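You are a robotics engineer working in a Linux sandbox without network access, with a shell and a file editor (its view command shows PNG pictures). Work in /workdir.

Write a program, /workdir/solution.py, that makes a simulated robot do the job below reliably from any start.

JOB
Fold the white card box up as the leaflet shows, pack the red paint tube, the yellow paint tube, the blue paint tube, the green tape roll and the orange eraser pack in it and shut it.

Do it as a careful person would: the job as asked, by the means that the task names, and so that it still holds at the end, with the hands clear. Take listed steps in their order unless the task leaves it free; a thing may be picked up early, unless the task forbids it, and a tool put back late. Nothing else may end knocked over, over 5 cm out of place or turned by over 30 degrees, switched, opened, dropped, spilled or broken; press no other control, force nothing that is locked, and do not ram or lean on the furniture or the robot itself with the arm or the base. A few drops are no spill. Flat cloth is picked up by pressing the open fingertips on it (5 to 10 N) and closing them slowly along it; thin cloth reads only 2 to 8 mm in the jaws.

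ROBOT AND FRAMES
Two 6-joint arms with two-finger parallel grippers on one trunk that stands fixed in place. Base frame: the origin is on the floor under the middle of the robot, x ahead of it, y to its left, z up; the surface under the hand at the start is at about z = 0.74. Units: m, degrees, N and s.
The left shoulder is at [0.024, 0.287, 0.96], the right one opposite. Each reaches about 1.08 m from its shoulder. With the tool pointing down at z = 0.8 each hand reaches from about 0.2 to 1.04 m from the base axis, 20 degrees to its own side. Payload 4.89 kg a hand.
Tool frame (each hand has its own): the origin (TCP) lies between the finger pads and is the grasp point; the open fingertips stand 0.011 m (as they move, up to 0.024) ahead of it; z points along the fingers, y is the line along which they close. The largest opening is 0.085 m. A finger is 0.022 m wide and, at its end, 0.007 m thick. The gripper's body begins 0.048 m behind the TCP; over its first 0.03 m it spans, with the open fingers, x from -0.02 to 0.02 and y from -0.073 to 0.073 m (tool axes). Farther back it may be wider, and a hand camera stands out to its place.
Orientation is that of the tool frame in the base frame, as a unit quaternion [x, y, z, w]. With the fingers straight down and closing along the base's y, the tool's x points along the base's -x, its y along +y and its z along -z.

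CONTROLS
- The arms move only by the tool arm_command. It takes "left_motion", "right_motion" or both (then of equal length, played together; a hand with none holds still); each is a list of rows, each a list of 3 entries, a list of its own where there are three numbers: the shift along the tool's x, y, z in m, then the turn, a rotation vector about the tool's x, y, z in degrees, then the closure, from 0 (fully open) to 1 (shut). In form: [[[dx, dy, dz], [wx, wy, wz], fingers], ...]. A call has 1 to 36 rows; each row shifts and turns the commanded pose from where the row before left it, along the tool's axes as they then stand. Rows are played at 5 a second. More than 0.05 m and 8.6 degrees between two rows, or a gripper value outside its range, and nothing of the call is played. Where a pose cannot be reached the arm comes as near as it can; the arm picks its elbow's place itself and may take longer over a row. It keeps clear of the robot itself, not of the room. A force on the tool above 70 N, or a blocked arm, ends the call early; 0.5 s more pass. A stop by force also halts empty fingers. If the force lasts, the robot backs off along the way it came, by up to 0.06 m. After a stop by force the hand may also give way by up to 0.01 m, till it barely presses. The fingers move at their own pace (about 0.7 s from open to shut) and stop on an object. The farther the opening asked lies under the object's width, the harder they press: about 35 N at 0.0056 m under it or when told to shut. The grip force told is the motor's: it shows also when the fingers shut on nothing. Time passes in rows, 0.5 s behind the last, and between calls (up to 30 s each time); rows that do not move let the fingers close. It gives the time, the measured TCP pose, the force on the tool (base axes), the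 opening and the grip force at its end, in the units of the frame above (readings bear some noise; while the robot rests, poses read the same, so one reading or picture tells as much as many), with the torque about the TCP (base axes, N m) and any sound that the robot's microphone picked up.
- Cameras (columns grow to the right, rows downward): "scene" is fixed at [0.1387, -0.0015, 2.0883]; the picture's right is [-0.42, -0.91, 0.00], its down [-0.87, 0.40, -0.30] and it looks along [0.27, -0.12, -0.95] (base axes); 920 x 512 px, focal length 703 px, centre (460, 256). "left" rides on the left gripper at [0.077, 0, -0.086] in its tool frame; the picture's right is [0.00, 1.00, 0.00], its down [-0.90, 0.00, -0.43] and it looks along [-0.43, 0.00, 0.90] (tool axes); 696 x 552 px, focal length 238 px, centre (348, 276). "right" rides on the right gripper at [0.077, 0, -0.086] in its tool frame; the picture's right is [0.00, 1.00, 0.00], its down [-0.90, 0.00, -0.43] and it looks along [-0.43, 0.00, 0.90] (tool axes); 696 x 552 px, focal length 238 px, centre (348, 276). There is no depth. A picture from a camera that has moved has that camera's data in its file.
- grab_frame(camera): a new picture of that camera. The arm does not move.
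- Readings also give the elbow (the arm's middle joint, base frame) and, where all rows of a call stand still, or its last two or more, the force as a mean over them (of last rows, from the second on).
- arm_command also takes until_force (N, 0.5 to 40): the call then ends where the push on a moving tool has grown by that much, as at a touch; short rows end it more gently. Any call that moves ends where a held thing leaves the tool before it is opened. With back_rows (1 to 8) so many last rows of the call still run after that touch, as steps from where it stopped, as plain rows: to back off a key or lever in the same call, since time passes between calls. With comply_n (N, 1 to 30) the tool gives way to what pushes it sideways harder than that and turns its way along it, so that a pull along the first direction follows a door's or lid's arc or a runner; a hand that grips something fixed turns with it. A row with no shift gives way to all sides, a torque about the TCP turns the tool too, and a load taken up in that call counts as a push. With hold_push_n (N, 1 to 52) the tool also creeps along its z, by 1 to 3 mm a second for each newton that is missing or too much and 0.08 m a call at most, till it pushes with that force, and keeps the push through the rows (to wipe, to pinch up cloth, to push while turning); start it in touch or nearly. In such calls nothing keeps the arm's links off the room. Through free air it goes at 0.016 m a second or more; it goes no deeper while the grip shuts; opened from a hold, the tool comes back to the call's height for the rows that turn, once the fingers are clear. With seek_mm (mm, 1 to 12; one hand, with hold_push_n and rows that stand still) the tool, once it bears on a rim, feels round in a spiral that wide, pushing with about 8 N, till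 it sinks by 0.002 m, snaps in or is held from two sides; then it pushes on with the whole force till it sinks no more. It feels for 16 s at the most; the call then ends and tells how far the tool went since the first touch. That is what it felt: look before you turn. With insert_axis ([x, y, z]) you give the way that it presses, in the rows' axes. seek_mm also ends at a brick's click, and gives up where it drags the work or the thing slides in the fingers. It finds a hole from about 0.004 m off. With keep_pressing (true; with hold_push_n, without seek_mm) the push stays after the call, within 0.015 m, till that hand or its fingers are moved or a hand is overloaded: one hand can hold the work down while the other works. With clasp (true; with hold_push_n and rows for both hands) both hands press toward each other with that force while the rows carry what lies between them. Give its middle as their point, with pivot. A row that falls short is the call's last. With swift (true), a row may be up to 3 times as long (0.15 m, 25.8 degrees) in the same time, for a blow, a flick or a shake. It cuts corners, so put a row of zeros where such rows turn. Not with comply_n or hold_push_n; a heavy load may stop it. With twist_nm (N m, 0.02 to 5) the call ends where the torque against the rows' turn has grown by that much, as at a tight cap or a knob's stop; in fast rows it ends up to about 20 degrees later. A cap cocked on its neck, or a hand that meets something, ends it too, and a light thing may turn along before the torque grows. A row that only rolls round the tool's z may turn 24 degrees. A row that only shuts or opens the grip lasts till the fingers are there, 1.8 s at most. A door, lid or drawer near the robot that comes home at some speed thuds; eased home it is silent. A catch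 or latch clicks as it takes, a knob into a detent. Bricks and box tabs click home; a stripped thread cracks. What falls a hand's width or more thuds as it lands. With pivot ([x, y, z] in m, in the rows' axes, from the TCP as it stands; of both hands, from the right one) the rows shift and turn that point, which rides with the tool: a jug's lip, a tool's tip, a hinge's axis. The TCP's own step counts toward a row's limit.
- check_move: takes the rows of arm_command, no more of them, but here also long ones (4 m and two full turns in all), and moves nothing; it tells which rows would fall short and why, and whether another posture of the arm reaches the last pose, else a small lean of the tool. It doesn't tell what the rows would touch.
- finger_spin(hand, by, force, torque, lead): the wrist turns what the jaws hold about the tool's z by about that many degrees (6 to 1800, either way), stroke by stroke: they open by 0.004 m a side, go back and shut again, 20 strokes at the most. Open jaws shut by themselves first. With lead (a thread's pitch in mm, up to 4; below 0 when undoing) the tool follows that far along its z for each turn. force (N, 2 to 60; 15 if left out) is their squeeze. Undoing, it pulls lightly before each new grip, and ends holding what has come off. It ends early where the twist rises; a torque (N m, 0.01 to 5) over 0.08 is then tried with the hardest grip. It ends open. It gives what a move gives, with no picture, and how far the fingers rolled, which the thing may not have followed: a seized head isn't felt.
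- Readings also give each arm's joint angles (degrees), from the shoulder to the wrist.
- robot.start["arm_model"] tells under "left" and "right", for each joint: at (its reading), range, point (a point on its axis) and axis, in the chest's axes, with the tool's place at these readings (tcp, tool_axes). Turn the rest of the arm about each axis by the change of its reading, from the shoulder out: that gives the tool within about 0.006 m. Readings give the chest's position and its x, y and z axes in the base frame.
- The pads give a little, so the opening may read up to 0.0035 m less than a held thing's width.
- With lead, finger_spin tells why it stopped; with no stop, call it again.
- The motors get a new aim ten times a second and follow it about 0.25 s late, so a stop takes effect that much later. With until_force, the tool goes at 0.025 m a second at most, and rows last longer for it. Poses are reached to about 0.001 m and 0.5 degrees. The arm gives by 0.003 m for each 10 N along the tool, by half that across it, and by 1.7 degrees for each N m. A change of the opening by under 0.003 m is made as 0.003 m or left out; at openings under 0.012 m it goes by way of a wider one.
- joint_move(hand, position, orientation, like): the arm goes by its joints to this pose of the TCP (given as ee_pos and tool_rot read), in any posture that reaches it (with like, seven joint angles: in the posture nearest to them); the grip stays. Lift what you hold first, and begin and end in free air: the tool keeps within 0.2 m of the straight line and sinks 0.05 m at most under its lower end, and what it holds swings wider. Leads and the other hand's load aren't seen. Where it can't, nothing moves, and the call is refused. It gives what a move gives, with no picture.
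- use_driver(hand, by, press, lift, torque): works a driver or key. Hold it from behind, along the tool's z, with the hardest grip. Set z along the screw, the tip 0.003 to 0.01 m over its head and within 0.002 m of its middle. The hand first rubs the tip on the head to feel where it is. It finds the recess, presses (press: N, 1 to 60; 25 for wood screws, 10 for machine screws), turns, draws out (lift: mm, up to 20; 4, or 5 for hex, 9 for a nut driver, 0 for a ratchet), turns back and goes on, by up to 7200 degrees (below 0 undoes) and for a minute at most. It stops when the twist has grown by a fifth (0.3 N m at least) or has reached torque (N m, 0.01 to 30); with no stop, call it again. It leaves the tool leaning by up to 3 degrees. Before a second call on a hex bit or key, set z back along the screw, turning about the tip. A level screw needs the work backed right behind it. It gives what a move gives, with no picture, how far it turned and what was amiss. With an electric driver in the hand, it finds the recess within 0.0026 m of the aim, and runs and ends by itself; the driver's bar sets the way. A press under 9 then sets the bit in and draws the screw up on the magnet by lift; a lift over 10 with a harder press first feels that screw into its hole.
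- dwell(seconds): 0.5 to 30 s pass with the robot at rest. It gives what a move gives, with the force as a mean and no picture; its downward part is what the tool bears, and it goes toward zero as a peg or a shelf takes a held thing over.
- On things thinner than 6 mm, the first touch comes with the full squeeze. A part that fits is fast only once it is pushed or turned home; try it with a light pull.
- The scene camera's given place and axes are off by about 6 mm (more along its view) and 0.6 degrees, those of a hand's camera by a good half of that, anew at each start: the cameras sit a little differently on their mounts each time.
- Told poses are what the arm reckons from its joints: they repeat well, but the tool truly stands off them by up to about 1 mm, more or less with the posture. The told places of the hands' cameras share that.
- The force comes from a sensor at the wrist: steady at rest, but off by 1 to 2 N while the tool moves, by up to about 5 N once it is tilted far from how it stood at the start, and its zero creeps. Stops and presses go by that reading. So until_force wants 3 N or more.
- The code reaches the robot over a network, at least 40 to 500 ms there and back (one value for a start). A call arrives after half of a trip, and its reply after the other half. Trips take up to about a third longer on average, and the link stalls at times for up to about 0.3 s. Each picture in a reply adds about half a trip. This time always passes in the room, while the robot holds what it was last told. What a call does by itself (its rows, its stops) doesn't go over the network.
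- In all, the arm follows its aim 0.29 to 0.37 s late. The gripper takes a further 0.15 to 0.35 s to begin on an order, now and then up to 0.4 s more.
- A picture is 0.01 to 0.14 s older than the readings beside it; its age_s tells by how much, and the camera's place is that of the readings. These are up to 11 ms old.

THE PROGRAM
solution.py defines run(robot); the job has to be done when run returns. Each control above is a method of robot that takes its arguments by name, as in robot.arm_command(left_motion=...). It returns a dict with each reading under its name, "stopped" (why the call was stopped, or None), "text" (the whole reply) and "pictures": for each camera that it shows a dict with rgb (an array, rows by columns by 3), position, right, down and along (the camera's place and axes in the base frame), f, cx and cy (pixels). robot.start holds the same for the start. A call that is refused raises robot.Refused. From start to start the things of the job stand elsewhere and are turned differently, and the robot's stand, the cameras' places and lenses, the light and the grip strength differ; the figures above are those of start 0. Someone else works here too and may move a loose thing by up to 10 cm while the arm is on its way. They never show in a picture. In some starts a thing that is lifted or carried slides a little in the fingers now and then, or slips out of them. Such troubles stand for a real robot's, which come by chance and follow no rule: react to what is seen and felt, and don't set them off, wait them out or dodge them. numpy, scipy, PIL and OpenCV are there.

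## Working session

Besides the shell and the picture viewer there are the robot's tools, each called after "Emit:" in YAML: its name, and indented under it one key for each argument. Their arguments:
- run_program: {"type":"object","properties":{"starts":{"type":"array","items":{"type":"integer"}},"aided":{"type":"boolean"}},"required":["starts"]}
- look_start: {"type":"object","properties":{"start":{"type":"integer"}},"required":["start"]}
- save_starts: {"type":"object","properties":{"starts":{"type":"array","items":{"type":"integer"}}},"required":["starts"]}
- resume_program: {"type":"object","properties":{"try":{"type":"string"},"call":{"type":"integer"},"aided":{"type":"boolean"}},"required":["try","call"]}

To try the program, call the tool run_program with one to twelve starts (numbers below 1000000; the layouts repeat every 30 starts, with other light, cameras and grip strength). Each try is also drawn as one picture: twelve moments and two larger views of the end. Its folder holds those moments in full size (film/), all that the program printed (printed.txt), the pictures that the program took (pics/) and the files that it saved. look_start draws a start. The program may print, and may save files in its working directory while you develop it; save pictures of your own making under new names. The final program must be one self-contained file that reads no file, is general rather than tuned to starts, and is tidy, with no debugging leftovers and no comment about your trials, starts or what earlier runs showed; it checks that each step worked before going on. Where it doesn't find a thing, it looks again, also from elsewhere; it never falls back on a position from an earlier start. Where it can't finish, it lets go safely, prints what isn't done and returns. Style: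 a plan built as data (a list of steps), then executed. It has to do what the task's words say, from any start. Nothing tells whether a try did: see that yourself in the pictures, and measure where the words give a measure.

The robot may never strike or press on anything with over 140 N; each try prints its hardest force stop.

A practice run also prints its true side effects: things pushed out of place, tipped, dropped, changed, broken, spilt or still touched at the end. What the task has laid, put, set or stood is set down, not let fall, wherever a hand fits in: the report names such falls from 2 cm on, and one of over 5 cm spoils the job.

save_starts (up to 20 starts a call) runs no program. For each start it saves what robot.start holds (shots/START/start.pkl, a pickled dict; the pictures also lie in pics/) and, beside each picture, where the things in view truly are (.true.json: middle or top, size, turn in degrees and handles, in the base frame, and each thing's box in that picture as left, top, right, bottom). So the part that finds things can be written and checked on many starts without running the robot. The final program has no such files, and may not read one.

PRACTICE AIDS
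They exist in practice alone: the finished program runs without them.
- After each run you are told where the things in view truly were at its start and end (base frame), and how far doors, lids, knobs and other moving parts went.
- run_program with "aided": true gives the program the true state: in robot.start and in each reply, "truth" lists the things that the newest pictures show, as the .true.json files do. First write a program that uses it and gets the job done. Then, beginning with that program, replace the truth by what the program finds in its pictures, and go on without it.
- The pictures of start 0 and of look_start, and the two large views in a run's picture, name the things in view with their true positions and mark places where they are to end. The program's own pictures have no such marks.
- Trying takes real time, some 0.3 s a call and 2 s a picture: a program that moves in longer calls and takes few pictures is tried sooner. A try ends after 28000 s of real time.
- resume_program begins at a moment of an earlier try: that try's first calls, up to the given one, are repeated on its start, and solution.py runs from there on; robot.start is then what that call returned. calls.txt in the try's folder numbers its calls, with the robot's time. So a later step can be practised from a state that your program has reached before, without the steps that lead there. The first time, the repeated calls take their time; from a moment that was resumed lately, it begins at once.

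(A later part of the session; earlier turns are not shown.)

```bash
cd /workdir && sed -n 1,400p src/c_job.py
```

```text
# --------------------------------------------------------------------------------------------- job

HALF_CARD = CARD / 2
HEEL = (-HALF_TIP, 0)
BACK_HINGE = 69.0
LID_LENGTH = 128.2
SHAPE_MIDDLE = 104.0

# Pairs of fingertip places and camera headings from which the hands overlook the table.
LOOKOUTS = [{"left": ((560, 230, 1070), 90), "right": ((560, -190, 1070), -90)},
            {"left": ((620, 180, 1040), 170), "right": ((620, -160, 1040), -170)},
            {"left": ((480, 330, 1000), 60), "right": ((480, -280, 1000), -60)}]


class Crease:
    """A crease whose panel lies towards `out`, and a shut hand that works on it from outside."""

    def __init__(self, hinge, out, camera):
        self.hinge, self.out, self.upright = hinge, out, upright(camera)
        self.nose = -(self.upright.T @ out)[:2] * (HALF_TIP, FINGER)

    def corner(self, reach, height, lean=0.0):
        """The fingertips' inner corner stands this far out from the crease and over it."""
        axes = turn(np.cross(UP, self.out), lean) @ self.upright
        return way(self.hinge + reach * self.out + height * UP, axes, 0.0, self.nose)

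    def on_panel(self, angle, radius, lean):
        return self.corner(radius * cos(angle) + HALF_CARD * sin(angle),
                           radius * sin(angle) - HALF_CARD * cos(angle), lean)


class Job:
    """The steps of the job, and what is known of the table while they are done."""

    def __init__(self, robot):
        self.robot, self.arms = robot, Arms(robot)
        self.mounts, self.tints = {hand: np.zeros(6) for hand in HANDS}, {}
        self.rims = dict(FLAT_RIMS)
        self.box = self.room = self.sides = self.holding = self.carrying = None
        self.places, self.packed = {}, []
        DEV["job"] = self  #DEV

    # ----- looking

    def look(self, hand):
        picture = self.robot.grab_frame(camera=hand)["pictures"][hand]
        if hand not in self.tints:
            self.tints[hand] = table_tint(picture["rgb"])
        return View(picture, self.arms.width(hand), self.tints[hand], self.mounts[hand])

    def outline(self):
        return np.vstack(list(self.rims.values()))

    def survey(self):
        """Finds the box, the free room and the things from above, from further lookouts if need be."""
        self.rise()
        views, box, places = [], None, {}
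        wanted = [name for name in THINGS if name not in self.packed]
        for lookout in LOOKOUTS:
            self.arms.travel({hand: way(vec(*place), upright(level(camera))) for hand, (place, camera) in lookout.items()})
            views += [self.look(hand) for hand in HANDS]
            box = box or find_box(views, self.outline(), vec(580, 0), 320, range(0, 360, 4))
            if box:
                self.box = box
                self.room = find_room(views, box) if self.room is None else self.room
                reach = (self.room[1] - self.room[0]) / 2 + 50 * (len(views) - 2)
                for name in wanted:
                    places[name] = places.get(name) or find_thing(views, THINGS[name], self.room.mean(axis=0), reach)
                if all(places.values()):
                    self.places = places
                    note("survey", self.room.ravel()); note_box(); [note_thing(n, p) for n, p in places.items()]  #DEV
                    return
        raise Setback("not found: " + ", ".join(name for name in wanted if not places[name]) if box else "the box is not found")

    def sight_box(self, hand):
        """Takes the box's place anew from a hand's picture, and tells by how much it had changed."""
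        views, before = [self.look(hand)], self.box
        box = fit_box(views, self.outline(), before) or find_box(views, self.outline(), before.origin, 130,
                                                                 before.yaw + np.arange(-60, 61, 4))
        note("sight", hand, DEV["fit"])  #DEV
        require(box, "the box is not where it was")
        self.box = box
        note_box()  #DEV
        return box.gap(before, 100)

    def overlook(self, hand, y=0.0, height=170.0):
        """One hand looks down on the box while the other one keeps out of the way."""
        self.rise()
        spot = self.box.at(0, y, height)
        home = unit(SHOULDER[hand] - spot * (1, 1, 0))
        self.arms.travel({hand: way(spot - 60 * home, upright(home)), other(hand): self.aside(other(hand))})
        self.sight_box(hand)

    def calibrate(self, hand):
        """Learns how a camera sits on its hand from pictures of the blank with the wrist turned three ways."""
        self.rise()
        views = []
        for y, height, twist in ((-10, 190, -80), (50, 130, 0), (110, 190, 80)):
            spot = self.box.at(0, y, height)
            camera = level(heading(SHOULDER[hand] - spot) + twist * own_side(hand)[1])
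            self.arms.travel({hand: way(spot, upright(camera)), other(hand): self.aside(other(hand))})
            views.append(self.look(hand))
        box = fit_box(views, self.outline(), self.box, self.mounts[hand])
        note("mount", hand, np.round(self.mounts[hand], 2).tolist(), DEV["fit"])  #DEV
        singles = [box and fit_box([view], self.outline(), box) for view in views]
        if not all(single and single.gap(box, 100) < 1.5 for single in singles):
            self.mounts[hand][:] = 0
            raise Setback("the pictures of the blank disagree")
        self.box = box
        note_box()  #DEV

    # ----- moving about

    def aside(self, hand):
        return way(vec(450, 0, TABLE + 260) + 400 * own_side(hand), upright(-AHEAD))

    def rise(self, hands=HANDS, height=130.0):
        """Lifts the hands straight off whatever they work on."""
        aims = {hand: self.arms.aimed[hand] for hand in hands}
        paths = {hand: [shifted(aim, (TABLE + height - aim.place[2]) * UP)] for hand, aim in aims.items()
                 if aim.place[2] < TABLE + height - 10}
        if paths:
            self.arms.move(paths, loaded=True)
        if self.holding and self.holding[0] in hands:
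            self.holding = None

    def hold(self, hand, spot, away, lean, ready):
        """`hand` presses the card down at a spot of the box; the other one goes to `ready()` and looks.

        The holding hand leans `away`, with its camera on top if the wrist can turn that way."""
        arms, worker = self.arms, other(hand)
        if self.holding == (hand, spot):
            self.rise([worker])
            arms.travel({worker: ready()})
            return

        def over(height):
            point = self.box.at(*spot) + height * UP
            axes = leaning(away, lean, -away)
            return touch(point, axes if abs(roll(hand, point, axes)) < ROLL_LIMIT else leaning(away, lean, away), -UP)

        self.rise()
        for _ in range(3):
            arms.travel({hand: over(110), worker: ready()})
            if self.sight_box(worker) < 8:
                break
        arms.move({hand: [over(10)]})
        arms.move({hand: [over(-12)]}, speed=30)
        self.holding = hand, spot
        note("hold", hand, tip(hand))  #DEV
        require(arms.force(hand)[2] > 15, "the holding hand met no card")
        require(self.sight_box(worker) < 8, "the box slid away from the holding hand")

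    def lean_for(self, hand, away):
        """The direction nearest to `away` in which a hand can lean without getting in the other's way."""
        side = heading(own_side(hand))
        return level(side + np.clip(wrap(heading(away) - side), -45, 45))

    # ----- making room

    def cramped(self, box, sides, front):
        """By how much the table or the free room falls short for folding these parts at this place."""
        on_table, clear = [(x, y, 0) for x in (-96, 96) for y in (-69, 69)], list(BLANK + (0, 0, 0))
        for side in sides:
            on_table += [(side * 158, y, 0) for y in (-10, 10)]
            clear += [(side * x, y, 0) for x, span in ((255, 45), (205, 135)) for y in (-span, span)]
        if front:
            on_table += [(x, -184, 0) for x in (-36, 36)]
            clear += [(x, -255, 0) for x in (-70, 70)]
        near = np.maximum(self.room[0], (320, -np.inf))
        return max(0, (near - box.world(on_table)[:, :2]).max(), (box.world(clear)[:, :2] + 12 - self.room[1]).max())

    def working_place(self):
        """The nearest place where the blank has room for all its folds."""
        places = [Frame(origin, self.box.yaw) for origin in grid_round(self.box.origin, 150, 6.0).reshape(-1, 3)]
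        return min(places, key=lambda box: 30 * self.cramped(box, (-1, 1), True) + box.gap(self.box, 0))

    def clear_way(self):
        """Sets aside the things that lie on the blank or where it and the fingertips have to go."""
        grid = grid_round(self.room.mean(axis=0), (self.room[1] - self.room[0]) / 2, 3.0)
        busy, goal = np.zeros(grid.shape[:2], np.uint8), self.working_place()
        for origin in np.linspace(self.box.origin, goal.origin, 12):
            for outline in (BLANK, [(x, y, 0) for x, y in ((176, 14), (-176, 14), (-176, -14), (176, -14))],
                            [(x, y, 0) for x, y in ((40, 0), (-40, 0), (-40, -192), (40, -192))]):
                stamp(busy, grid, Frame(origin, goal.yaw).world(outline))
        for name in list(self.places):
            masks = {key: np.zeros_like(busy) for key in self.places}
            for key, place in self.places.items():
                stamp(masks[key], grid, footprint(THINGS[key], place, 6))
            if (masks.pop(name) & busy).any():
                free = np.pad(1 - np.max([busy, *masks.values()], axis=0), 1)
                clearance = 3.0 * cv2.distanceTransform(free, cv2.DIST_L2, 5)[1:-1, 1:-1]
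                cost = np.linalg.norm(grid - self.places[name].origin, axis=2) - 30 * np.minimum(clearance, 62)
                spot = grid[np.unravel_index(cost.argmin(), cost.shape)]
                hand = self.hand_for((spot + self.places[name].origin) / 2)
                yaw = self.pick(hand, name)
                self.put(hand, name, Frame(spot, yaw))

    def drag(self, hand, spot, along, goals):
        """Pinches a standing wall that runs `along` at a spot of the box, and slides the box through `goals`."""
        arms = self.arms

        def pinching(box, height=0.0, opening=5.0):
            return way(box.at(*spot) + height * UP, upright(box.along(*along)), opening)

        self.rise()
        arms.travel({hand: pinching(self.box, 110, 28), other(hand): self.aside(other(hand))})
        self.sight_box(hand)
        arms.move({hand: [pinching(self.box, 30, 28)]})
        require(not arms.attempt({hand: [pinching(self.box, 0, 28)]}, until_force=5), "a finger landed on the wall")
        arms.move({hand: [pinching(self.box, 0, 0 if "front" in self.rims else 5)] * 6})
        note("pinch", tip(hand))  #DEV
        require(arms.width(hand) > 1, "the wall is not between the fingers")
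        opening = arms.aimed[hand].opening
        arms.move({hand: [pinching(box, 0, opening) for box in goals(self.box)]}, speed=90, spin=25, loaded=True)
        self.box = goals(self.box)[-1]
        arms.move({hand: [pinching(self.box, 0, 28)] * 5 + [pinching(self.box, 110, 28)]}, loaded=True)
        self.sight_box(hand)

    def shift_blank(self):
        """Pulls the blank by its standing side to where the other folds have room."""
        if self.cramped(self.box, (-1, 1), True) > 3:
            side, goal = self.sides[0], self.working_place()
            if goal.gap(self.box, 0) > 3:
                hand = self.side_hand(side)
                along = min(((0, 1), (0, -1)), key=lambda d: abs(roll(hand, self.box.origin, upright(self.box.along(*d)))))
                self.drag(hand, (side * 95.5, 0, 30), along, lambda box: [Frame(goal.origin, box.yaw)])
                require(self.box.gap(goal, 0) < 15, "the blank did not follow the hand")

    def square_up(self):
        """Slides the tray to the table's near edge and turns it so that its lid points away from the robot."""
        (near, right), (far, left) = self.room
        goal = Frame(vec(max(near + 85, far - 440, 385), np.clip(0, right + 230, left - 230), TABLE), -90)

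        def goals(box):
            yaws = box.yaw + wrap(goal.yaw - box.yaw) * np.linspace(0, 1, 13)
            return [Frame(goal.at(0, SHAPE_MIDDLE) - turn(UP, yaw) @ vec(0, SHAPE_MIDDLE, 0), yaw) for yaw in yaws]

        def twist(choice):
            return max(abs(roll(choice[0], box.at(0, FRONT_MIDDLE), upright(box.along(choice[1], 0))))
                       for box in [self.box] + goals(self.box))

        hand, camera = min(((hand, camera) for hand in HANDS for camera in (-1, 1)), key=twist)
        self.drag(hand, (0, FRONT_MIDDLE, 30), (camera, 0), goals)
        require(self.box.gap(goal, 100) < 25, "the tray did not follow the hand")

    # ----- folding

    def feel_edge(self, hand, crease, length):
        """Slides a fingertip over the table against a panel's edge and corrects the crease's place by it."""
        arms = self.arms
        arms.move({hand: arms.route(hand, crease.corner(length + 7, 90)) + [crease.corner(length + 7, 5)]})
        path = [crease.corner(length + 6, -2)]
        for reach in length - np.arange(3.5, 13, 3):
            arms.move({hand: path + [crease.corner(reach, -2)]}, speed=20, loaded=not path)
            path = []
            note("feel", round(length - reach, 1), tip(hand))  #DEV
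            if arms.force(hand) @ crease.out > 5:
                crease.hinge = crease.hinge + crease.out * (crease.out @ (arms.pose(hand)[0] - crease.corner(length, -2).place))
                note("hinge", self.box.local(crease.hinge))  #DEV
                return True
        return False

    def pry(self, hand, crease, length, top=45, preload=6.5):
        """Raises a flat panel by its edge: a first lift leaves it ajar, a second one gets under it."""
        arms = self.arms
        if self.feel_edge(hand, crease, length):
            radius = length - preload
            arc = [crease.on_panel(angle, radius, angle / 3) for angle in np.linspace(0, 28, 7)[1:]]
            arms.move({hand: [crease.corner(radius, -2)] * 2 + arc}, speed=20, loaded=True)
            note("first", tip(hand)); note_box()  #DEV
            arms.move({hand: [crease.on_panel(28, length + 4, 9), crease.corner(length + 5, 1)]}, speed=30, loaded=True)
        radius = length - 4
        arc = [crease.on_panel(angle, radius, min(angle, 20)) for angle in range(3, top + 1, 3)]
        arms.move({hand: [crease.corner(length + 3, -2)] + [crease.corner(radius, -2)] * 2 + arc}, speed=25)
        note("second", tip(hand)); note_box()  #DEV

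    def overfold(self, hand, crease, radius, angle):
        """Bends a raised panel so far that it springs back to where it should stand."""
        arms = self.arms
        arc = [crease.on_panel(a, radius, np.clip(160 - a, 0, 20)) for a in np.linspace(70, angle, 12)]
        arms.move({hand: arc}, speed=40, loaded=True)
        pushed = arms.steady_force(hand, 6)
        note("over", tip(hand)); note_box()  #DEV
        arms.move({hand: arc[::-2] + [crease.on_panel(55, radius + 25, 20), crease.corner(radius + 15, 75, 10)]},
                  speed=60, loaded=True)
        resistance = (pushed - arms.steady_force(hand)) @ (sin(angle) * crease.out - cos(angle) * UP)
        note("resistance", round(resistance, 1)); note_box()  #DEV
        require(resistance > 1.2, "the panel slipped off the finger")

    def side_hand(self, side):
        out = self.box.along(side, 0)
        hand = self.hand_for(self.box.origin + out)
        return hand if abs(roll(hand, self.box.at(side * 120, 0), upright(out))) < ROLL_LIMIT else other(hand)

    def hold_floor(self, side, ready):
        holder = other(self.side_hand(side))
        self.hold(holder, (-side * 25, 0, CARD), self.lean_for(holder, self.box.along(-side, 0)), 35, ready)

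    def raise_side(self, order):
        """Stands a side up; the one with more room comes first."""
        self.sides = self.sides or sorted((1, -1), key=lambda side: self.cramped(self.box, [side], False))
        side = self.sides[order]
        hand = self.side_hand(side)

        def crease():
            return Crease(self.box.at(side * 96.5, 0, HALF_CARD), self.box.along(side, 0), self.box.along(side, 0))

        self.hold_floor(side, lambda: crease().corner(20, 140))
        self.rims.pop(side, None)
        fold = crease()
        self.pry(hand, fold, 45)
        self.overfold(hand, fold, 39, 162)

    def fold_ear(self, order, end):
        """Sweeps an ear inwards round its crease. The finger rises on the way, to lift it over the slot."""
        arms, side = self.arms, self.sides[order]
        hand, angle = self.side_hand(side), 162 if end > 0 else 154

        def pushing(a, gap=0.0):
            box, lean = self.box, np.interp(a, (40, 85, 120), (90, 78, 82))
            flat, inward = box.along(0, end), box.along(-side * sin(lean), 0, cos(lean))
            hinge = box.at(side * 96.5, end * 65.6, HALF_CARD) + 16 * box.along(side * cos(lean), 0, sin(lean))
            behind = HALF_CARD + HALF_TIP * abs(cos(a)) + 8 * abs(sin(a)) + gap
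            return way(hinge + 33 * (cos(a) * flat + sin(a) * inward) - behind * (cos(a) * inward - sin(a) * flat),
                       leaning(box.along(side, 0), 5, box.along(side, 0)))

        self.hold_floor(side, lambda: shifted(pushing(-45, 6), 125 * UP))
        arms.move({hand: [shifted(pushing(-45, 6), 48 * UP), pushing(-45, 6)]})
        arms.move({hand: [pushing(a) for a in np.linspace(-45, angle, 20)]}, speed=60)
        pushed = arms.steady_force(hand, 5)
        note("ear", tip(hand)); note_box()  #DEV
        arms.move({hand: [pushing(a) for a in np.linspace(angle, 70, 7)[1:]] + [shifted(pushing(70), 48 * UP)]},
                  speed=80, loaded=True)
        resistance = (pushed - arms.steady_force(hand)) @ self.box.along(-side, 0)
        note("resistance", round(resistance, 2), self.box.R.T @ (pushed - arms.force(hand))); note_box()  #DEV

    def fold_front(self):
        """Stands the front wall up, rolls its inner half over the ears and presses the tabs home."""
        arms = self.arms
        choices = [(hand, np.sign(self.box.along(1, 0) @ (own_side(hand) - 0.8 * AHEAD))) for hand in HANDS[::-1]]
        hand, side = max(choices, key=lambda choice: own_side(choice[0]) @ self.box.along(0.4 * choice[1], -1))

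        def crease():
            return Crease(self.box.at(24 * side, -69, HALF_CARD), self.box.along(0, -1), self.box.along(side, 0))

        self.hold(other(hand), (-42 * side, 10, CARD), unit(self.box.along(-0.4 * side, 1)), 25,
                  lambda: crease().corner(70, 140))
        fold = crease()
        self.rims.pop("front", None)
        self.pry(hand, fold, 95.3, top=48, preload=4.0)
        arms.move({hand: [fold.on_panel(*point) for point in ((55, 86, 20), (62, 82, 20), (70, 80, 20), (80, 80, 10),
                                                              (90, 80, 10))]}, speed=40, loaded=True)
        note("front up", tip(hand)); note_box()  #DEV
        arc = [fold.corner(-2 - 6.1 * sin(a / 2) - 30 * sin(a) + HALF_CARD * cos(a),
                           45.3 + 6.1 * cos(a / 2) + 30 * cos(a) + HALF_CARD * sin(a)) for a in (15, 30, 45, 60, 72, 84)]
        arms.move({hand: arc}, speed=30, loaded=True)
        note("rolled", tip(hand)); note_box()  #DEV

        def jaws(inner, height, opening):
            """The inner pad stands this far inside the crease."""
            return way(fold.hinge - (inner - opening / 2) * fold.out + (height - HALF_CARD) * UP, fold.upright, opening)

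        arms.move({hand: [jaws(29.1, 55.9, opening) for opening in np.linspace(0, 36, 10)]
                   + [jaws(29.1, 20, 36), jaws(28.5, 12, 30)]}, speed=30, loaded=True)
        note("straddled", tip(hand)); note_box()  #DEV
        for opening, height in ((26, 12), (22, 13.5), (18, 15.5), (15, 17), (12, 18), (9, 18)):
            arms.move({hand: [jaws(opening - 1.5, height, opening)] * 3}, speed=30, loaded=True)
            note("closing", tip(hand)); note_box()  #DEV
        arms.move({hand: [jaws(5.75, 18, 5.5)] * 4 + [jaws(5.75, 7, 5.5)]}, speed=20, loaded=True)
        note("pushed", tip(hand)); note_box()  #DEV
        clicked = arms.heard("click")
        arms.move({hand: [jaws(13.5, 7, 21)] * 4 + [jaws(13.5, 62, 21), jaws(4, 62, 0)]}, speed=80, loaded=True)
        for height in (41, 38):
            arms.move({hand: [jaws(4, 52, 0), jaws(4, height, 0), jaws(4, height, 0)]}, speed=20, loaded=True)
            note("pressed", tip(hand)); note_box()  #DEV
            clicked = clicked or arms.heard("click")
            if clicked:
                break
        self.rise([hand])
        require(clicked, "the tabs did not click into their slots")
        self.rims["tray"] = TRAY_RIM

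    # ----- packing

    def hand_for(self, point):
        return "left" if point[1] > self.box.origin[1] else "right"

    def grasp_yaw(self, hand, name):
        """The camera's heading for a grasp: along the thing, or for a round one with most room for the fingers."""
        place, thing = self.places[name], THINGS[name]
        home = heading(SHOULDER[hand] - place.origin)
        if thing.symmetry:
            return min((place.yaw, place.yaw + 180), key=lambda yaw: abs(wrap(yaw - home)))
        others = np.vstack([self.box.world(TRAY_RIM[:, :3] * (0.9, 0.9, 0))]
                           + [footprint(THINGS[key], at) for key, at in self.places.items() if key != name])

        def room(yaw):
```

```bash
cd /workdir && sed -n 400,600p src/c_job.py; cat src/d_plan.py src/z_dev.py src/build.py
```

```text
        def room(yaw):
            fingers = Frame(place.origin, yaw).world([(0, -40, 0), (0, 40, 0)])
            return min(60, np.linalg.norm(others[:, None] - fingers, axis=2).min()) - abs(yaw - home) / 100

        return max(home + np.arange(-90, 90, 15), key=room)

    def pick(self, hand, name):
        """Takes a thing up, looking at it on the way down, and tells the heading that it is held at."""
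        arms, thing = self.arms, THINGS[name]
        opening = thing.width + 20

        def over(height, opening=opening):
            return way(self.places[name].origin + height * UP, upright(level(self.grasp_yaw(hand, name))), opening)

        self.rise()
        heights = [120, 55]
        for _ in range(6):
            arms.travel({hand: over(heights[0]), other(hand): self.aside(other(hand))})
            seen = find_thing([self.look(hand)], thing, self.places[name].origin, 125)
            note_thing(name, seen, heights[0])  #DEV
            require(seen, f"the {name} is not where it was")
            change, self.places[name] = np.linalg.norm(seen.origin - self.places[name].origin), seen
            if change > 12:
                self.rise([hand], 140)
            heights = [120, 55] if change > 12 else heights[1:]
            if not heights:
                break
        require(not heights, f"the {name} does not lie still")
        yaw = self.grasp_yaw(hand, name)
        arms.move({hand: [over(28)]}, speed=120)
        require(not arms.attempt({hand: [over(4.5)]}, until_force=5), f"a finger landed on something by the {name}")
        grasp = arms.here(hand)._replace(opening=thing.grip - 5)
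        arms.move({hand: [grasp] * 6})
        note("gripped", tip(hand), arms.state[hand + "_finger_force"]); note_thing(name, seen)  #DEV
        self.carrying = hand
        require(-3.5 < arms.width(hand) - thing.grip < 8, f"the {name} is not between the fingers")
        clear = 14 * unit(seen.origin - self.box.at(0, 50)) if "front" in self.rims else 0 * UP
        stop = arms.attempt({hand: [shifted(grasp, clear + 2 * UP), shifted(grasp, clear + 65 * UP)]}, speed=100)
        note("lifted", tip(hand), stop); note_thing(name, seen)  #DEV
        require(not stop, f"the {name} slipped out")
        return yaw

    def put(self, hand, name, place, floor=0.0):
        """Sets the held thing down by feel with its length along the place's x, lets go and looks at it."""
        arms, thing = self.arms, THINGS[name]
        axes = min((upright(place.along(s, 0)) for s in (1, -1)), key=lambda axes: abs(roll(hand, place.origin, axes)))

        def over(height, opening=thing.grip - 5):
            return way(place.origin + (floor + height) * UP, axes, opening)

        stop = arms.attempt({hand: arms.route(hand, over(70))}, speed=160)
        note("carried", tip(hand), stop); note_thing(name, place)  #DEV
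        require(not stop and arms.width(hand) > thing.grip - 3.5, f"the {name} slipped out")
        arms.attempt({hand: [over(3)]}, until_force=5)
        note("down", tip(hand), arms.state["stopped"]); note_thing(name, place)  #DEV
        require(arms.tip(hand)[2] < TABLE + floor + 30, f"the {name} landed on a wall")
        released = arms.here(hand)._replace(opening=arms.width(hand) + 7)
        arms.move({hand: [released] * 5 + [shifted(released, 30 * UP)]}, speed=60)
        self.carrying = None
        arms.move({hand: [over(120, released.opening)]})
        seen = find_thing([self.look(hand)], thing, place.origin, 40)
        note_thing(name, seen, "put")  #DEV
        require(seen, f"the {name} is not where it was put")
        self.places[name] = seen

    def pack(self, name):
        hand = self.hand_for(self.places[name].origin)
        self.pick(hand, name)
        x, y, turned = THINGS[name].slot
        self.put(hand, name, Frame(self.box.at(x, y), self.box.yaw + turned), CARD)
        x, y, _ = self.box.local(self.places.pop(name).origin)
        require(abs(x) < 75 and abs(y) < 45, f"the {name} is not in the box")
        self.packed.append(name)

    # ----- shutting

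    def crease_lid_flap(self, hinge, out, camera, length, angle, spot):
        """Creases a wing or the tuck flap while the lid is held flat on the table."""
        side = np.sign(hinge[0])
        hand = "right" if side > 0 else "left"
        self.hold(other(hand), (*spot, CARD), self.box.along(-side, 0), 35,
                  lambda: way(self.box.at(side * 110, 170, 140), upright(self.box.along(side, 0))))
        fold = Crease(self.box.at(*hinge, HALF_CARD), self.box.along(*out), self.box.along(*camera))
        self.pry(hand, fold, length)
        self.overfold(hand, fold, length - 6, angle)

    def fold_wing(self, side):
        self.crease_lid_flap((side * 92.3, 190), (side, 0), (side, 0), 36.7, 166, (-side * 20, 180))
        self.rims["lid"] = self.rims["lid"][self.rims["lid"][:, 0] * side < 92]

    def fold_flap(self):
        self.crease_lid_flap((30, 242), (0, 1), (0, -1), 36, 107, (-35, 160))
        self.rims.pop("lid")

    def hold_corner(self, ready):
        self.hold("left", (-88, -67, WALL_TOP), self.box.along(-1, 0), 35, ready)

    def raise_back(self):
        """Takes the lid by its flap and swings it up about the back wall's crease, which then stays ajar."""
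        arms = self.arms

        def flap(angle, opening, off=0.0):
            box = self.box
            swing, up = turn(box.along(1, 0), angle), box.along(0, cos(62), sin(62))
            return way(box.at(0, BACK_HINGE, HALF_CARD) + swing @ (box.along(0, 173) + (16 + off) * up),
                       swing @ aim(-up, box.along(1, 0)), opening)

        self.overlook("right")
        self.hold_corner(lambda: way(self.box.at(0, 40, 170), upright(self.box.along(1, 0))))
        arms.travel({"right": flap(0, 25, 70)})
        arms.move({"right": [flap(0, 25)] + [flap(0, 0)] * 5})
        note("flap pinched", tip("right")); note_box()  #DEV
        require(arms.width("right") > 1, "the flap is not between the fingers")
        arms.move({"right": [flap(angle, 0) for angle in range(5, 76, 5)]}, speed=100, loaded=True)
        arms.wait(2)
        note("swung", tip("right")); note_box()  #DEV
        require(arms.width("right") > 1, "the flap slipped out")
        arms.move({"right": [flap(angle, 0) for angle in np.linspace(75, 30, 8)[1:]]}, speed=100, loaded=True)
        arms.move({"right": [flap(30, 25)] * 4 + [flap(30, 25, 50)]}, loaded=True)
        note("let go"); note_box()  #DEV

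    def ridge(self, ajar, bend, radius, opening=50.0, push=0.0):
        """Open fingers astride the flap's crease: the near one on the flap, the far one on the lid."""
        box = self.box
        down = vec(-cos(ajar - bend), sin(ajar - bend))
        point = (vec(BACK_HINGE + push - LID_LENGTH * cos(ajar), 46.3 + LID_LENGTH * sin(ajar)) + radius * down
                 + HALF_CARD * vec(down[1], -down[0]))
        lean = np.degrees(np.arcsin((radius * sin(bend) + HALF_CARD * (1 - cos(bend))) / 50)) - ajar if radius > 0 else 0
        return self.near_finger(*point, lean, opening)

    def near_finger(self, y, z, lean, opening=50.0):
        across = self.box.along(1, 0)
        return way(self.box.at(0, y, z), turn(across, lean) @ upright(across), opening, (0, opening / 2))

    def shut(self):
        """Pushes the lid over, bends the flap in between two fingers and presses it down inside the front wall."""
        arms, box = self.arms, self.box
        back = Crease(box.at(0, BACK_HINGE, HALF_CARD), box.along(0, 1), box.along(1, 0))
        lid = Crease(box.at(0, BACK_HINGE, 46.3), box.along(0, 1), box.along(1, 0))

        def behind(angle, lean=35, gap=0.0):
            flank = max(angle, 90 - lean)
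            return back.corner(174 * cos(angle) - 18 * cos(flank) + gap, 174 * sin(angle) - 18 * sin(flank), lean)

        def backstop(x, y, z):
            away = unit(box.along(-1, 0.8))
            return touch(box.at(x, y, z), leaning(away, 35, -away), box.along(0, -1))

        arms.move({"right": [back.corner(185, 160, 20), behind(24, 35, 30), behind(24, 35, 8)]})
        arms.move({"right": [behind(a, np.interp(a, (45, 90), (35, 20))) for a in range(30, 91, 10)]
                   + [lid.on_panel(a, np.interp(a, (120, 155), (108, 118)), np.interp(a, (90, 135), (20, 0)))
                      for a in (100, 112, 124, 135, 145, 155)]}, speed=80, loaded=True)
        note("lid over", tip("right")); note_box()  #DEV
        arms.move({"right": [self.ridge(27, 58, -1, opening) for opening in (*np.linspace(0, 50, 8), 50, 50)]
                   + [self.ridge(27, 58, 23)]}, speed=40, loaded=True)
        note("astride", tip("right")); note_box()  #DEV
        holder = arms.aimed["left"]
        arms.move({"left": [shifted(holder, 17 * UP), shifted(holder, 32 * UP + box.along(-37, 0))]}, speed=60, loaded=True)
        self.holding = None
        arms.move({"left": [backstop(-140, 0, 70), backstop(-130, 90, 70), backstop(-15, 90, 32)]})
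        arms.move({"left": [backstop(-15, 70.5, 32)]}, speed=30)
        note("backstop", tip("left")); note_box()  #DEV
        arms.move({"right": [self.ridge(ajar, bend, radius, push=push) for ajar, bend, radius, push in (
            (25, 85, 23, 3), (23, 103, 22, 5), (20, 106, 22, 5), (16, 104, 22, 5), (12, 101, 19, 4))]}, speed=30)
        note("in", tip("right")); note_box()  #DEV
        arms.move({"right": [self.ridge(8.5, 97, 13, push=1), self.near_finger(-63.5, 52, -1), self.near_finger(-63.5, 52, -5),
                             self.near_finger(-63.5, 51.5, -6)]}, speed=30, loaded=True)
        arms.wait(6)
        note("pressed", tip("right")); note_box()  #DEV
        arms.move({"right": [shifted(arms.aimed["right"], 25 * UP)]}, speed=20, loaded=True)
        arms.move({"left": [backstop(-15, 90, 32)]}, speed=30)
        self.rise(height=200)
        note("clear"); note_box()  #DEV


# -------------------------------------------------------------------------------------------- plan

Step = namedtuple("Step", "what action arguments", defaults=[()])

PLAN = [
    Step("find the box and the things", Job.survey),
    *[Step(f"set up the {hand} camera", Job.calibrate, (hand,)) for hand in HANDS],
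    Step("clear the way for folding", Job.clear_way),
    Step("stand the first side up", Job.raise_side, (0,)),
    Step("make room for the other folds", Job.shift_blank),
    Step("stand the second side up", Job.raise_side, (1,)),
    *[Step(f"fold the {which} side's {where} ear in", Job.fold_ear, (order, end))
      for order, which in ((1, "second"), (0, "first")) for end, where in ((1, "back"), (-1, "front"))],
    Step("fold and lock the front wall", Job.fold_front),
    *[Step(f"pack the {name}", Job.pack, (name,)) for name in THINGS],
    Step("square the tray up", Job.square_up),
    Step("fold the lid's right wing", Job.fold_wing, (1,)),
    Step("fold the lid's left wing", Job.fold_wing, (-1,)),
    Step("fold the lid's flap", Job.fold_flap),
    Step("raise the back wall and the lid", Job.raise_back),
    Step("shut the lid", Job.shut),
]


def run(robot):
    robot = Spy(robot)  #DEV
    job = Job(robot)
    for step in PLAN[resume(job):DEV["last"]]:
        begin(step)  #DEV
        try:
            step.action(job, *step.arguments)
        except Setback as setback:
            print(step.what, "failed:", setback); note("FAILED", setback)
            return


# ---- development only
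import pickle, base64
np.set_printoptions(precision=1, suppress=True, linewidth=200)
DEV = {"job": None, "truth": {}, "seen": [], "n": 0, "t": 0, "last": None, "resume": None, "states": {}, "fit": "", "score": 0}
LOG = open("log.txt", "w", buffering=1)
class Spy:
    def __init__(s, robot):
        s.r = robot; s.start = robot.start; s.eat(robot.start)
    def eat(s, rep):
        DEV["seen"] = [t["name"] for t in rep.get("truth") or []]
        DEV["truth"].update({t["name"]: t for t in rep.get("truth") or []}); DEV["t"] = rep.get("time", DEV["t"])
        txt = rep.get("text") or ""
        extra = " ".join(l for l in txt.split("\n") if any(k in l for k in ("heard", "short by")))[:200]
        if rep.get("stopped") or extra: note("!!", (rep.get("stopped") or "")[:150], extra)
        return rep
    def __getattr__(s, k):
        f = getattr(s.r, k)
        if k == "Refused": return f
        def g(**kw):
            DEV["n"] += 1
            return s.eat(f(**kw))
        return g
def note(*a): print(f"[{DEV['n']}]", *a, file=LOG)
def _f(v): return "(" + " ".join(f"{x:.1f}" for x in v) + ")"
def _tf(t): return Frame([t["centre"][0] * 1000, t["centre"][1] * 1000, TABLE], t["yaw"])
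def tip(h):
    J = DEV["job"]; a = J.arms
    return f"{h[0]} tip{_f(J.box.local(a.tip(h)))} e{_f(J.box.R.T @ (a.pose(h)[0] - a.aimed[h].place))} F{_f(J.box.R.T @ a.force(h))} w{a.width(h):.1f}"
def note_box():
    J = DEV["job"]; t = DEV["truth"].get("white card box")
    if not t or "white card box" not in DEV["seen"] and not DEV["seen"]: return print("      box", _f([*J.box.origin[:2], J.box.yaw]), file=LOG)
    b = _tf(t)
    print("      true", _f([*J.box.local(b.origin)[:2], wrap(b.yaw - J.box.yaw)]) if "white card box" in DEV["seen"] else "?", "tilt%s" % t["tilt"] if t["tilt"] else "", " ".join(
        "".join(w[0] for w in n[15:].split()) + "=%.0f" % DEV["truth"][n]["now"] for n in sorted(DEV["seen"])
        if "now" in DEV["truth"][n] and n.startswith("white") and abs(DEV["truth"][n]["now"]) > 0.5), file=LOG)
def note_thing(name, place, tag=""):
    t = DEV["truth"].get(name) if name in DEV["seen"] else None; sym = THINGS[name].symmetry
    e = "" if not (t and place) else _f([*place.local(_tf(t).origin)[:2], wrap((t["yaw"] - place.yaw) * 360 / sym) * sym / 360 if sym else 0]) + f" z{t['foot_top_z'][0]*1000-740:.0f} tilt{t['tilt']}"
    print("      ", name[:3], tag, place and _f([*place.origin[:2], place.yaw]), "%.2f" % DEV["score"], "true", e, file=LOG)
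def begin(step):
    J = DEV["job"]; k = PLAN.index(step)
    print(f"== {k} {step.what} @call {DEV['n']} t={DEV['t']:.0f}", file=LOG)
    d = {a: b for a, b in J.__dict__.items() if a not in ("robot", "arms")}
    enc = lambda v: ("F", v.origin, v.yaw) if isinstance(v, Frame) else {a: enc(b) for a, b in v.items()} if isinstance(v, dict) else v
    DEV["states"].setdefault(k, pickle.dumps((DEV["n"], enc(d), {h: tuple(w) for h, w in J.arms.aimed.items()})))
    pickle.dump(DEV["states"], open("states.pkl", "wb"))
def resume(J):
    if not DEV["resume"]: return 0
    k, blob = DEV["resume"]; DEV["n"], d, aimed = pickle.loads(base64.b64decode(blob))
    dec = lambda v: Frame(*v[1:]) if isinstance(v, tuple) and v and isinstance(v[0], str) and v[0] == "F" else {a: dec(b) for a, b in v.items()} if isinstance(v, dict) else v
    J.__dict__.update(dec(d)); J.arms.aimed = {h: Way(*w) for h, w in aimed.items()}
    return k
"""build.py [final] [last=K] [from=RUNPREFIX:K]  -> /workdir/solution.py"""
import sys,glob,pickle,base64,re
a=dict(x.split('=') if '=' in x else (x,1) for x in sys.argv[1:])
s=''.join(open(f'/workdir/src/{n}.py').read() for n in ('a_core','b_sight','c_job','d_plan'))
if 'final' in a:
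    s=''.join(l for l in s.splitlines(True) if not l.rstrip().endswith('#DEV'))
    s=s.replace('PLAN[resume(job):DEV["last"]]','PLAN')
    assert 'DEV' not in s and not re.search(r'\bnote(_\w+)?\(',s)
else:
    s+=open('/workdir/src/z_dev.py').read()
    if 'last' in a: s+=f'DEV["last"]={a["last"]}\n'
    if 'from' in a:
        r,k=a['from'].split(':'); d=glob.glob(f'/workdir/runs/{r}*')[0]; blob=pickle.load(open(d+'/states.pkl','rb'))[int(k)]
        s+=f'DEV["resume"]=({k},{base64.b64encode(blob)!r})\n'; print('resume',d.split('/')[-1],'call',pickle.loads(blob)[0])
open('/workdir/solution.py','w').write(s); compile(s,'solution.py','exec')
```

```bash
cd /workdir && ls runs/043*/ && head -40 runs/043*/calls.txt && tail -30 runs/043*/calls.txt && tail -40 runs/043*/log.txt
```

```text
calls.txt
film
film.png
log.txt
pics
printed.txt
solution.py
states.pkl
1 3.1 s arm_command
2 3.2 s grab_frame
3 3.5 s grab_frame
4 8.1 s arm_command
5 8.2 s grab_frame
6 11.0 s arm_command
7 11.1 s grab_frame
8 13.9 s arm_command
9 14.0 s grab_frame
10 17.8 s arm_command
11 17.9 s grab_frame
12 20.7 s arm_command
13 20.8 s grab_frame
14 23.6 s arm_command
15 23.7 s grab_frame
16 28.4 s arm_command
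17 28.4 s grab_frame
18 29.9 s arm_command
19 31.4 s arm_command
20 31.5 s grab_frame
21 33.1 s arm_command
22 34.9 s arm_command
23 37.2 s arm_command
24 39.1 s arm_command
25 43.7 s arm_command
26 47.2 s arm_command
27 53.8 s dwell
28 57.3 s arm_command
29 58.4 s dwell
30 59.9 s arm_command
31 63.2 s arm_command
32 63.3 s grab_frame
33 64.5 s arm_command
34 66.5 s arm_command
35 68.4 s arm_command
36 69.3 s arm_command
37 72.3 s arm_command
38 72.3 s grab_frame
39 75.6 s arm_command
40 75.7 s grab_frame
80 174.2 s arm_command
81 178.9 s arm_command
82 184.5 s dwell
83 187.0 s arm_command
84 188.2 s dwell
85 189.5 s arm_command
86 195.6 s arm_command
87 195.6 s grab_frame
88 197.1 s arm_command
89 198.6 s arm_command
90 198.7 s grab_frame
91 200.3 s arm_command
92 202.1 s arm_command
93 205.6 s arm_command
94 208.3 s arm_command
95 213.3 s arm_command
96 216.2 s arm_command
97 219.6 s arm_command
98 224.5 s arm_command
99 225.9 s arm_command
100 227.2 s arm_command
101 228.5 s arm_command
102 229.8 s arm_command
103 231.2 s arm_command
104 233.2 s arm_command
105 235.3 s arm_command
106 238.8 s arm_command
107 241.0 s arm_command
108 243.3 s arm_command
109 244.4 s arm_command
      true (-0.2 0.3 0.4)  lbe=95 lfe=90 ls=83 rbe=94 rfe=151 rs=83
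[84] resistance 1.01 [-1.   0.1  0.2]
      true (-0.2 0.3 0.4)  lbe=95 lfe=90 ls=83 rbe=94 rfe=88 rs=83
== 11 fold and lock the front wall @call 84 t=188
[87] sight left n55/60 eig15 bare0.00 bloat0.56 rms0.20
      true (0.6 -1.9 -0.4)  lbe=95 lfe=90 rbe=94 rfe=88 rs=83
[89] hold right r tip(38.3 0.3 6.8) e(0.2 -0.5 11.1) F(5.3 -9.4 31.7) w0.0
[90] sight left n42/60 eig12 bare0.00 bloat0.67 rms0.29
      true (0.6 -1.8 -0.5)  lbe=95 lfe=90 ls=83 rbe=94 rfe=88 rs=83
[92] feel 3.5 l tip(-24.1 -169.5 0.1) e(-0.1 -1.8 0.6) F(-1.8 -7.6 3.5) w0.0
[92] hinge [-24.  -67.3   1.5]
[93] first l tip(-24.1 -154.3 41.9) e(-0.1 1.0 -0.0) F(-0.3 -0.5 -0.3) w0.0
      true (-0.6 1.1 -0.5)  lbe=95 lfe=90 rbe=94 rfe=88 rs=83
[95] second l tip(-23.5 -135.8 65.9) e(0.4 0.2 -0.1) F(0.4 -0.8 -0.3) w0.0
      true (-0.6 1.1 -0.5)  lbe=95 lfe=90 rbe=94 rfe=88 rs=83
[96] front up l tip(-23.7 -74.9 80.4) e(0.2 0.6 0.0) F(-0.1 -0.7 -0.1) w0.0
      true (-0.6 1.1 -0.5)  lbe=95 lfe=90 rbe=94 rfe=88 rs=83
[97] rolled l tip(-23.8 -38.0 56.8) e(0.0 0.2 0.8) F(-0.2 -0.9 2.7) w0.0
      true (-0.6 2.1 -0.5)  lbe=95 lfe=90 ls=83 rbe=94 rfe=88 rs=83
[98] straddled l tip(-23.7 -53.9 12.1) e(0.3 0.0 0.1) F(-0.2 0.2 -0.1) w30.1
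      true (-0.6 2.1 -0.5)  lfe=90 ls=83 rbe=94 rfe=88 rs=83
[99] closing l tip(-23.9 -55.7 12.4) e(0.1 0.2 0.4) F(-0.4 0.4 -0.3) w25.9
      true (-0.6 2.1 -0.5)  lfe=90 ls=83 rbe=94 rfe=88 rs=83
[100] closing l tip(-24.1 -57.3 13.4) e(-0.1 0.6 -0.1) F(-0.5 0.3 -0.6) w22.0
      true (-0.6 2.1 -0.5)  lfe=90 ls=83 rbe=94 rfe=88 rs=83
[101] closing l tip(-24.2 -59.4 15.4) e(-0.2 0.5 -0.1) F(0.1 0.6 -0.8) w17.8
      true (-0.6 2.1 -0.5)  lfe=90 ls=83 rbe=94 rfe=88 rs=83
[102] closing l tip(-23.6 -61.0 16.9) e(0.3 0.4 -0.0) F(-0.2 0.3 -0.4) w14.7
      true (-0.6 2.1 -0.5)  lfe=90 ls=83 rbe=94 rfe=88 rs=83
[103] closing l tip(-24.0 -62.6 18.1) e(-0.1 0.2 0.1) F(-0.0 0.7 -0.5) w11.9
      true (-0.6 2.1 -0.5)  lfe=90 ls=83 rbe=94 rfe=88 rs=83
[104] closing l tip(-23.4 -64.1 17.9) e(0.6 0.2 -0.1) F(-0.0 0.6 -0.4) w8.8
      true (-0.6 2.1 -0.5)  lfe=90 ls=83 rbe=94 rfe=88 rs=83
[105] pushed l tip(-23.7 -63.7 6.7) e(0.2 0.6 -0.3) F(-0.6 -0.4 -0.1) w5.9
      true (-0.6 2.1 -0.5)  lfe=90 ls=83 rbe=94 rfe=88 rs=83
[107] pressed l tip(-23.7 -62.8 40.7) e(0.3 0.4 -0.3) F(-0.5 0.3 0.1) w0.0
      true (-0.6 2.1 -0.5)  lfe=90 ls=83 rbe=94 rfe=88 rs=83
[108] pressed l tip(-24.3 -62.6 38.0) e(-0.3 0.6 0.0) F(-0.3 -0.0 0.5) w0.0
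      true (-0.6 2.1 -0.5)  lfe=90 ls=83 rbe=94 rfe=88 rs=83
[109] FAILED the tabs did not click into their slots
```

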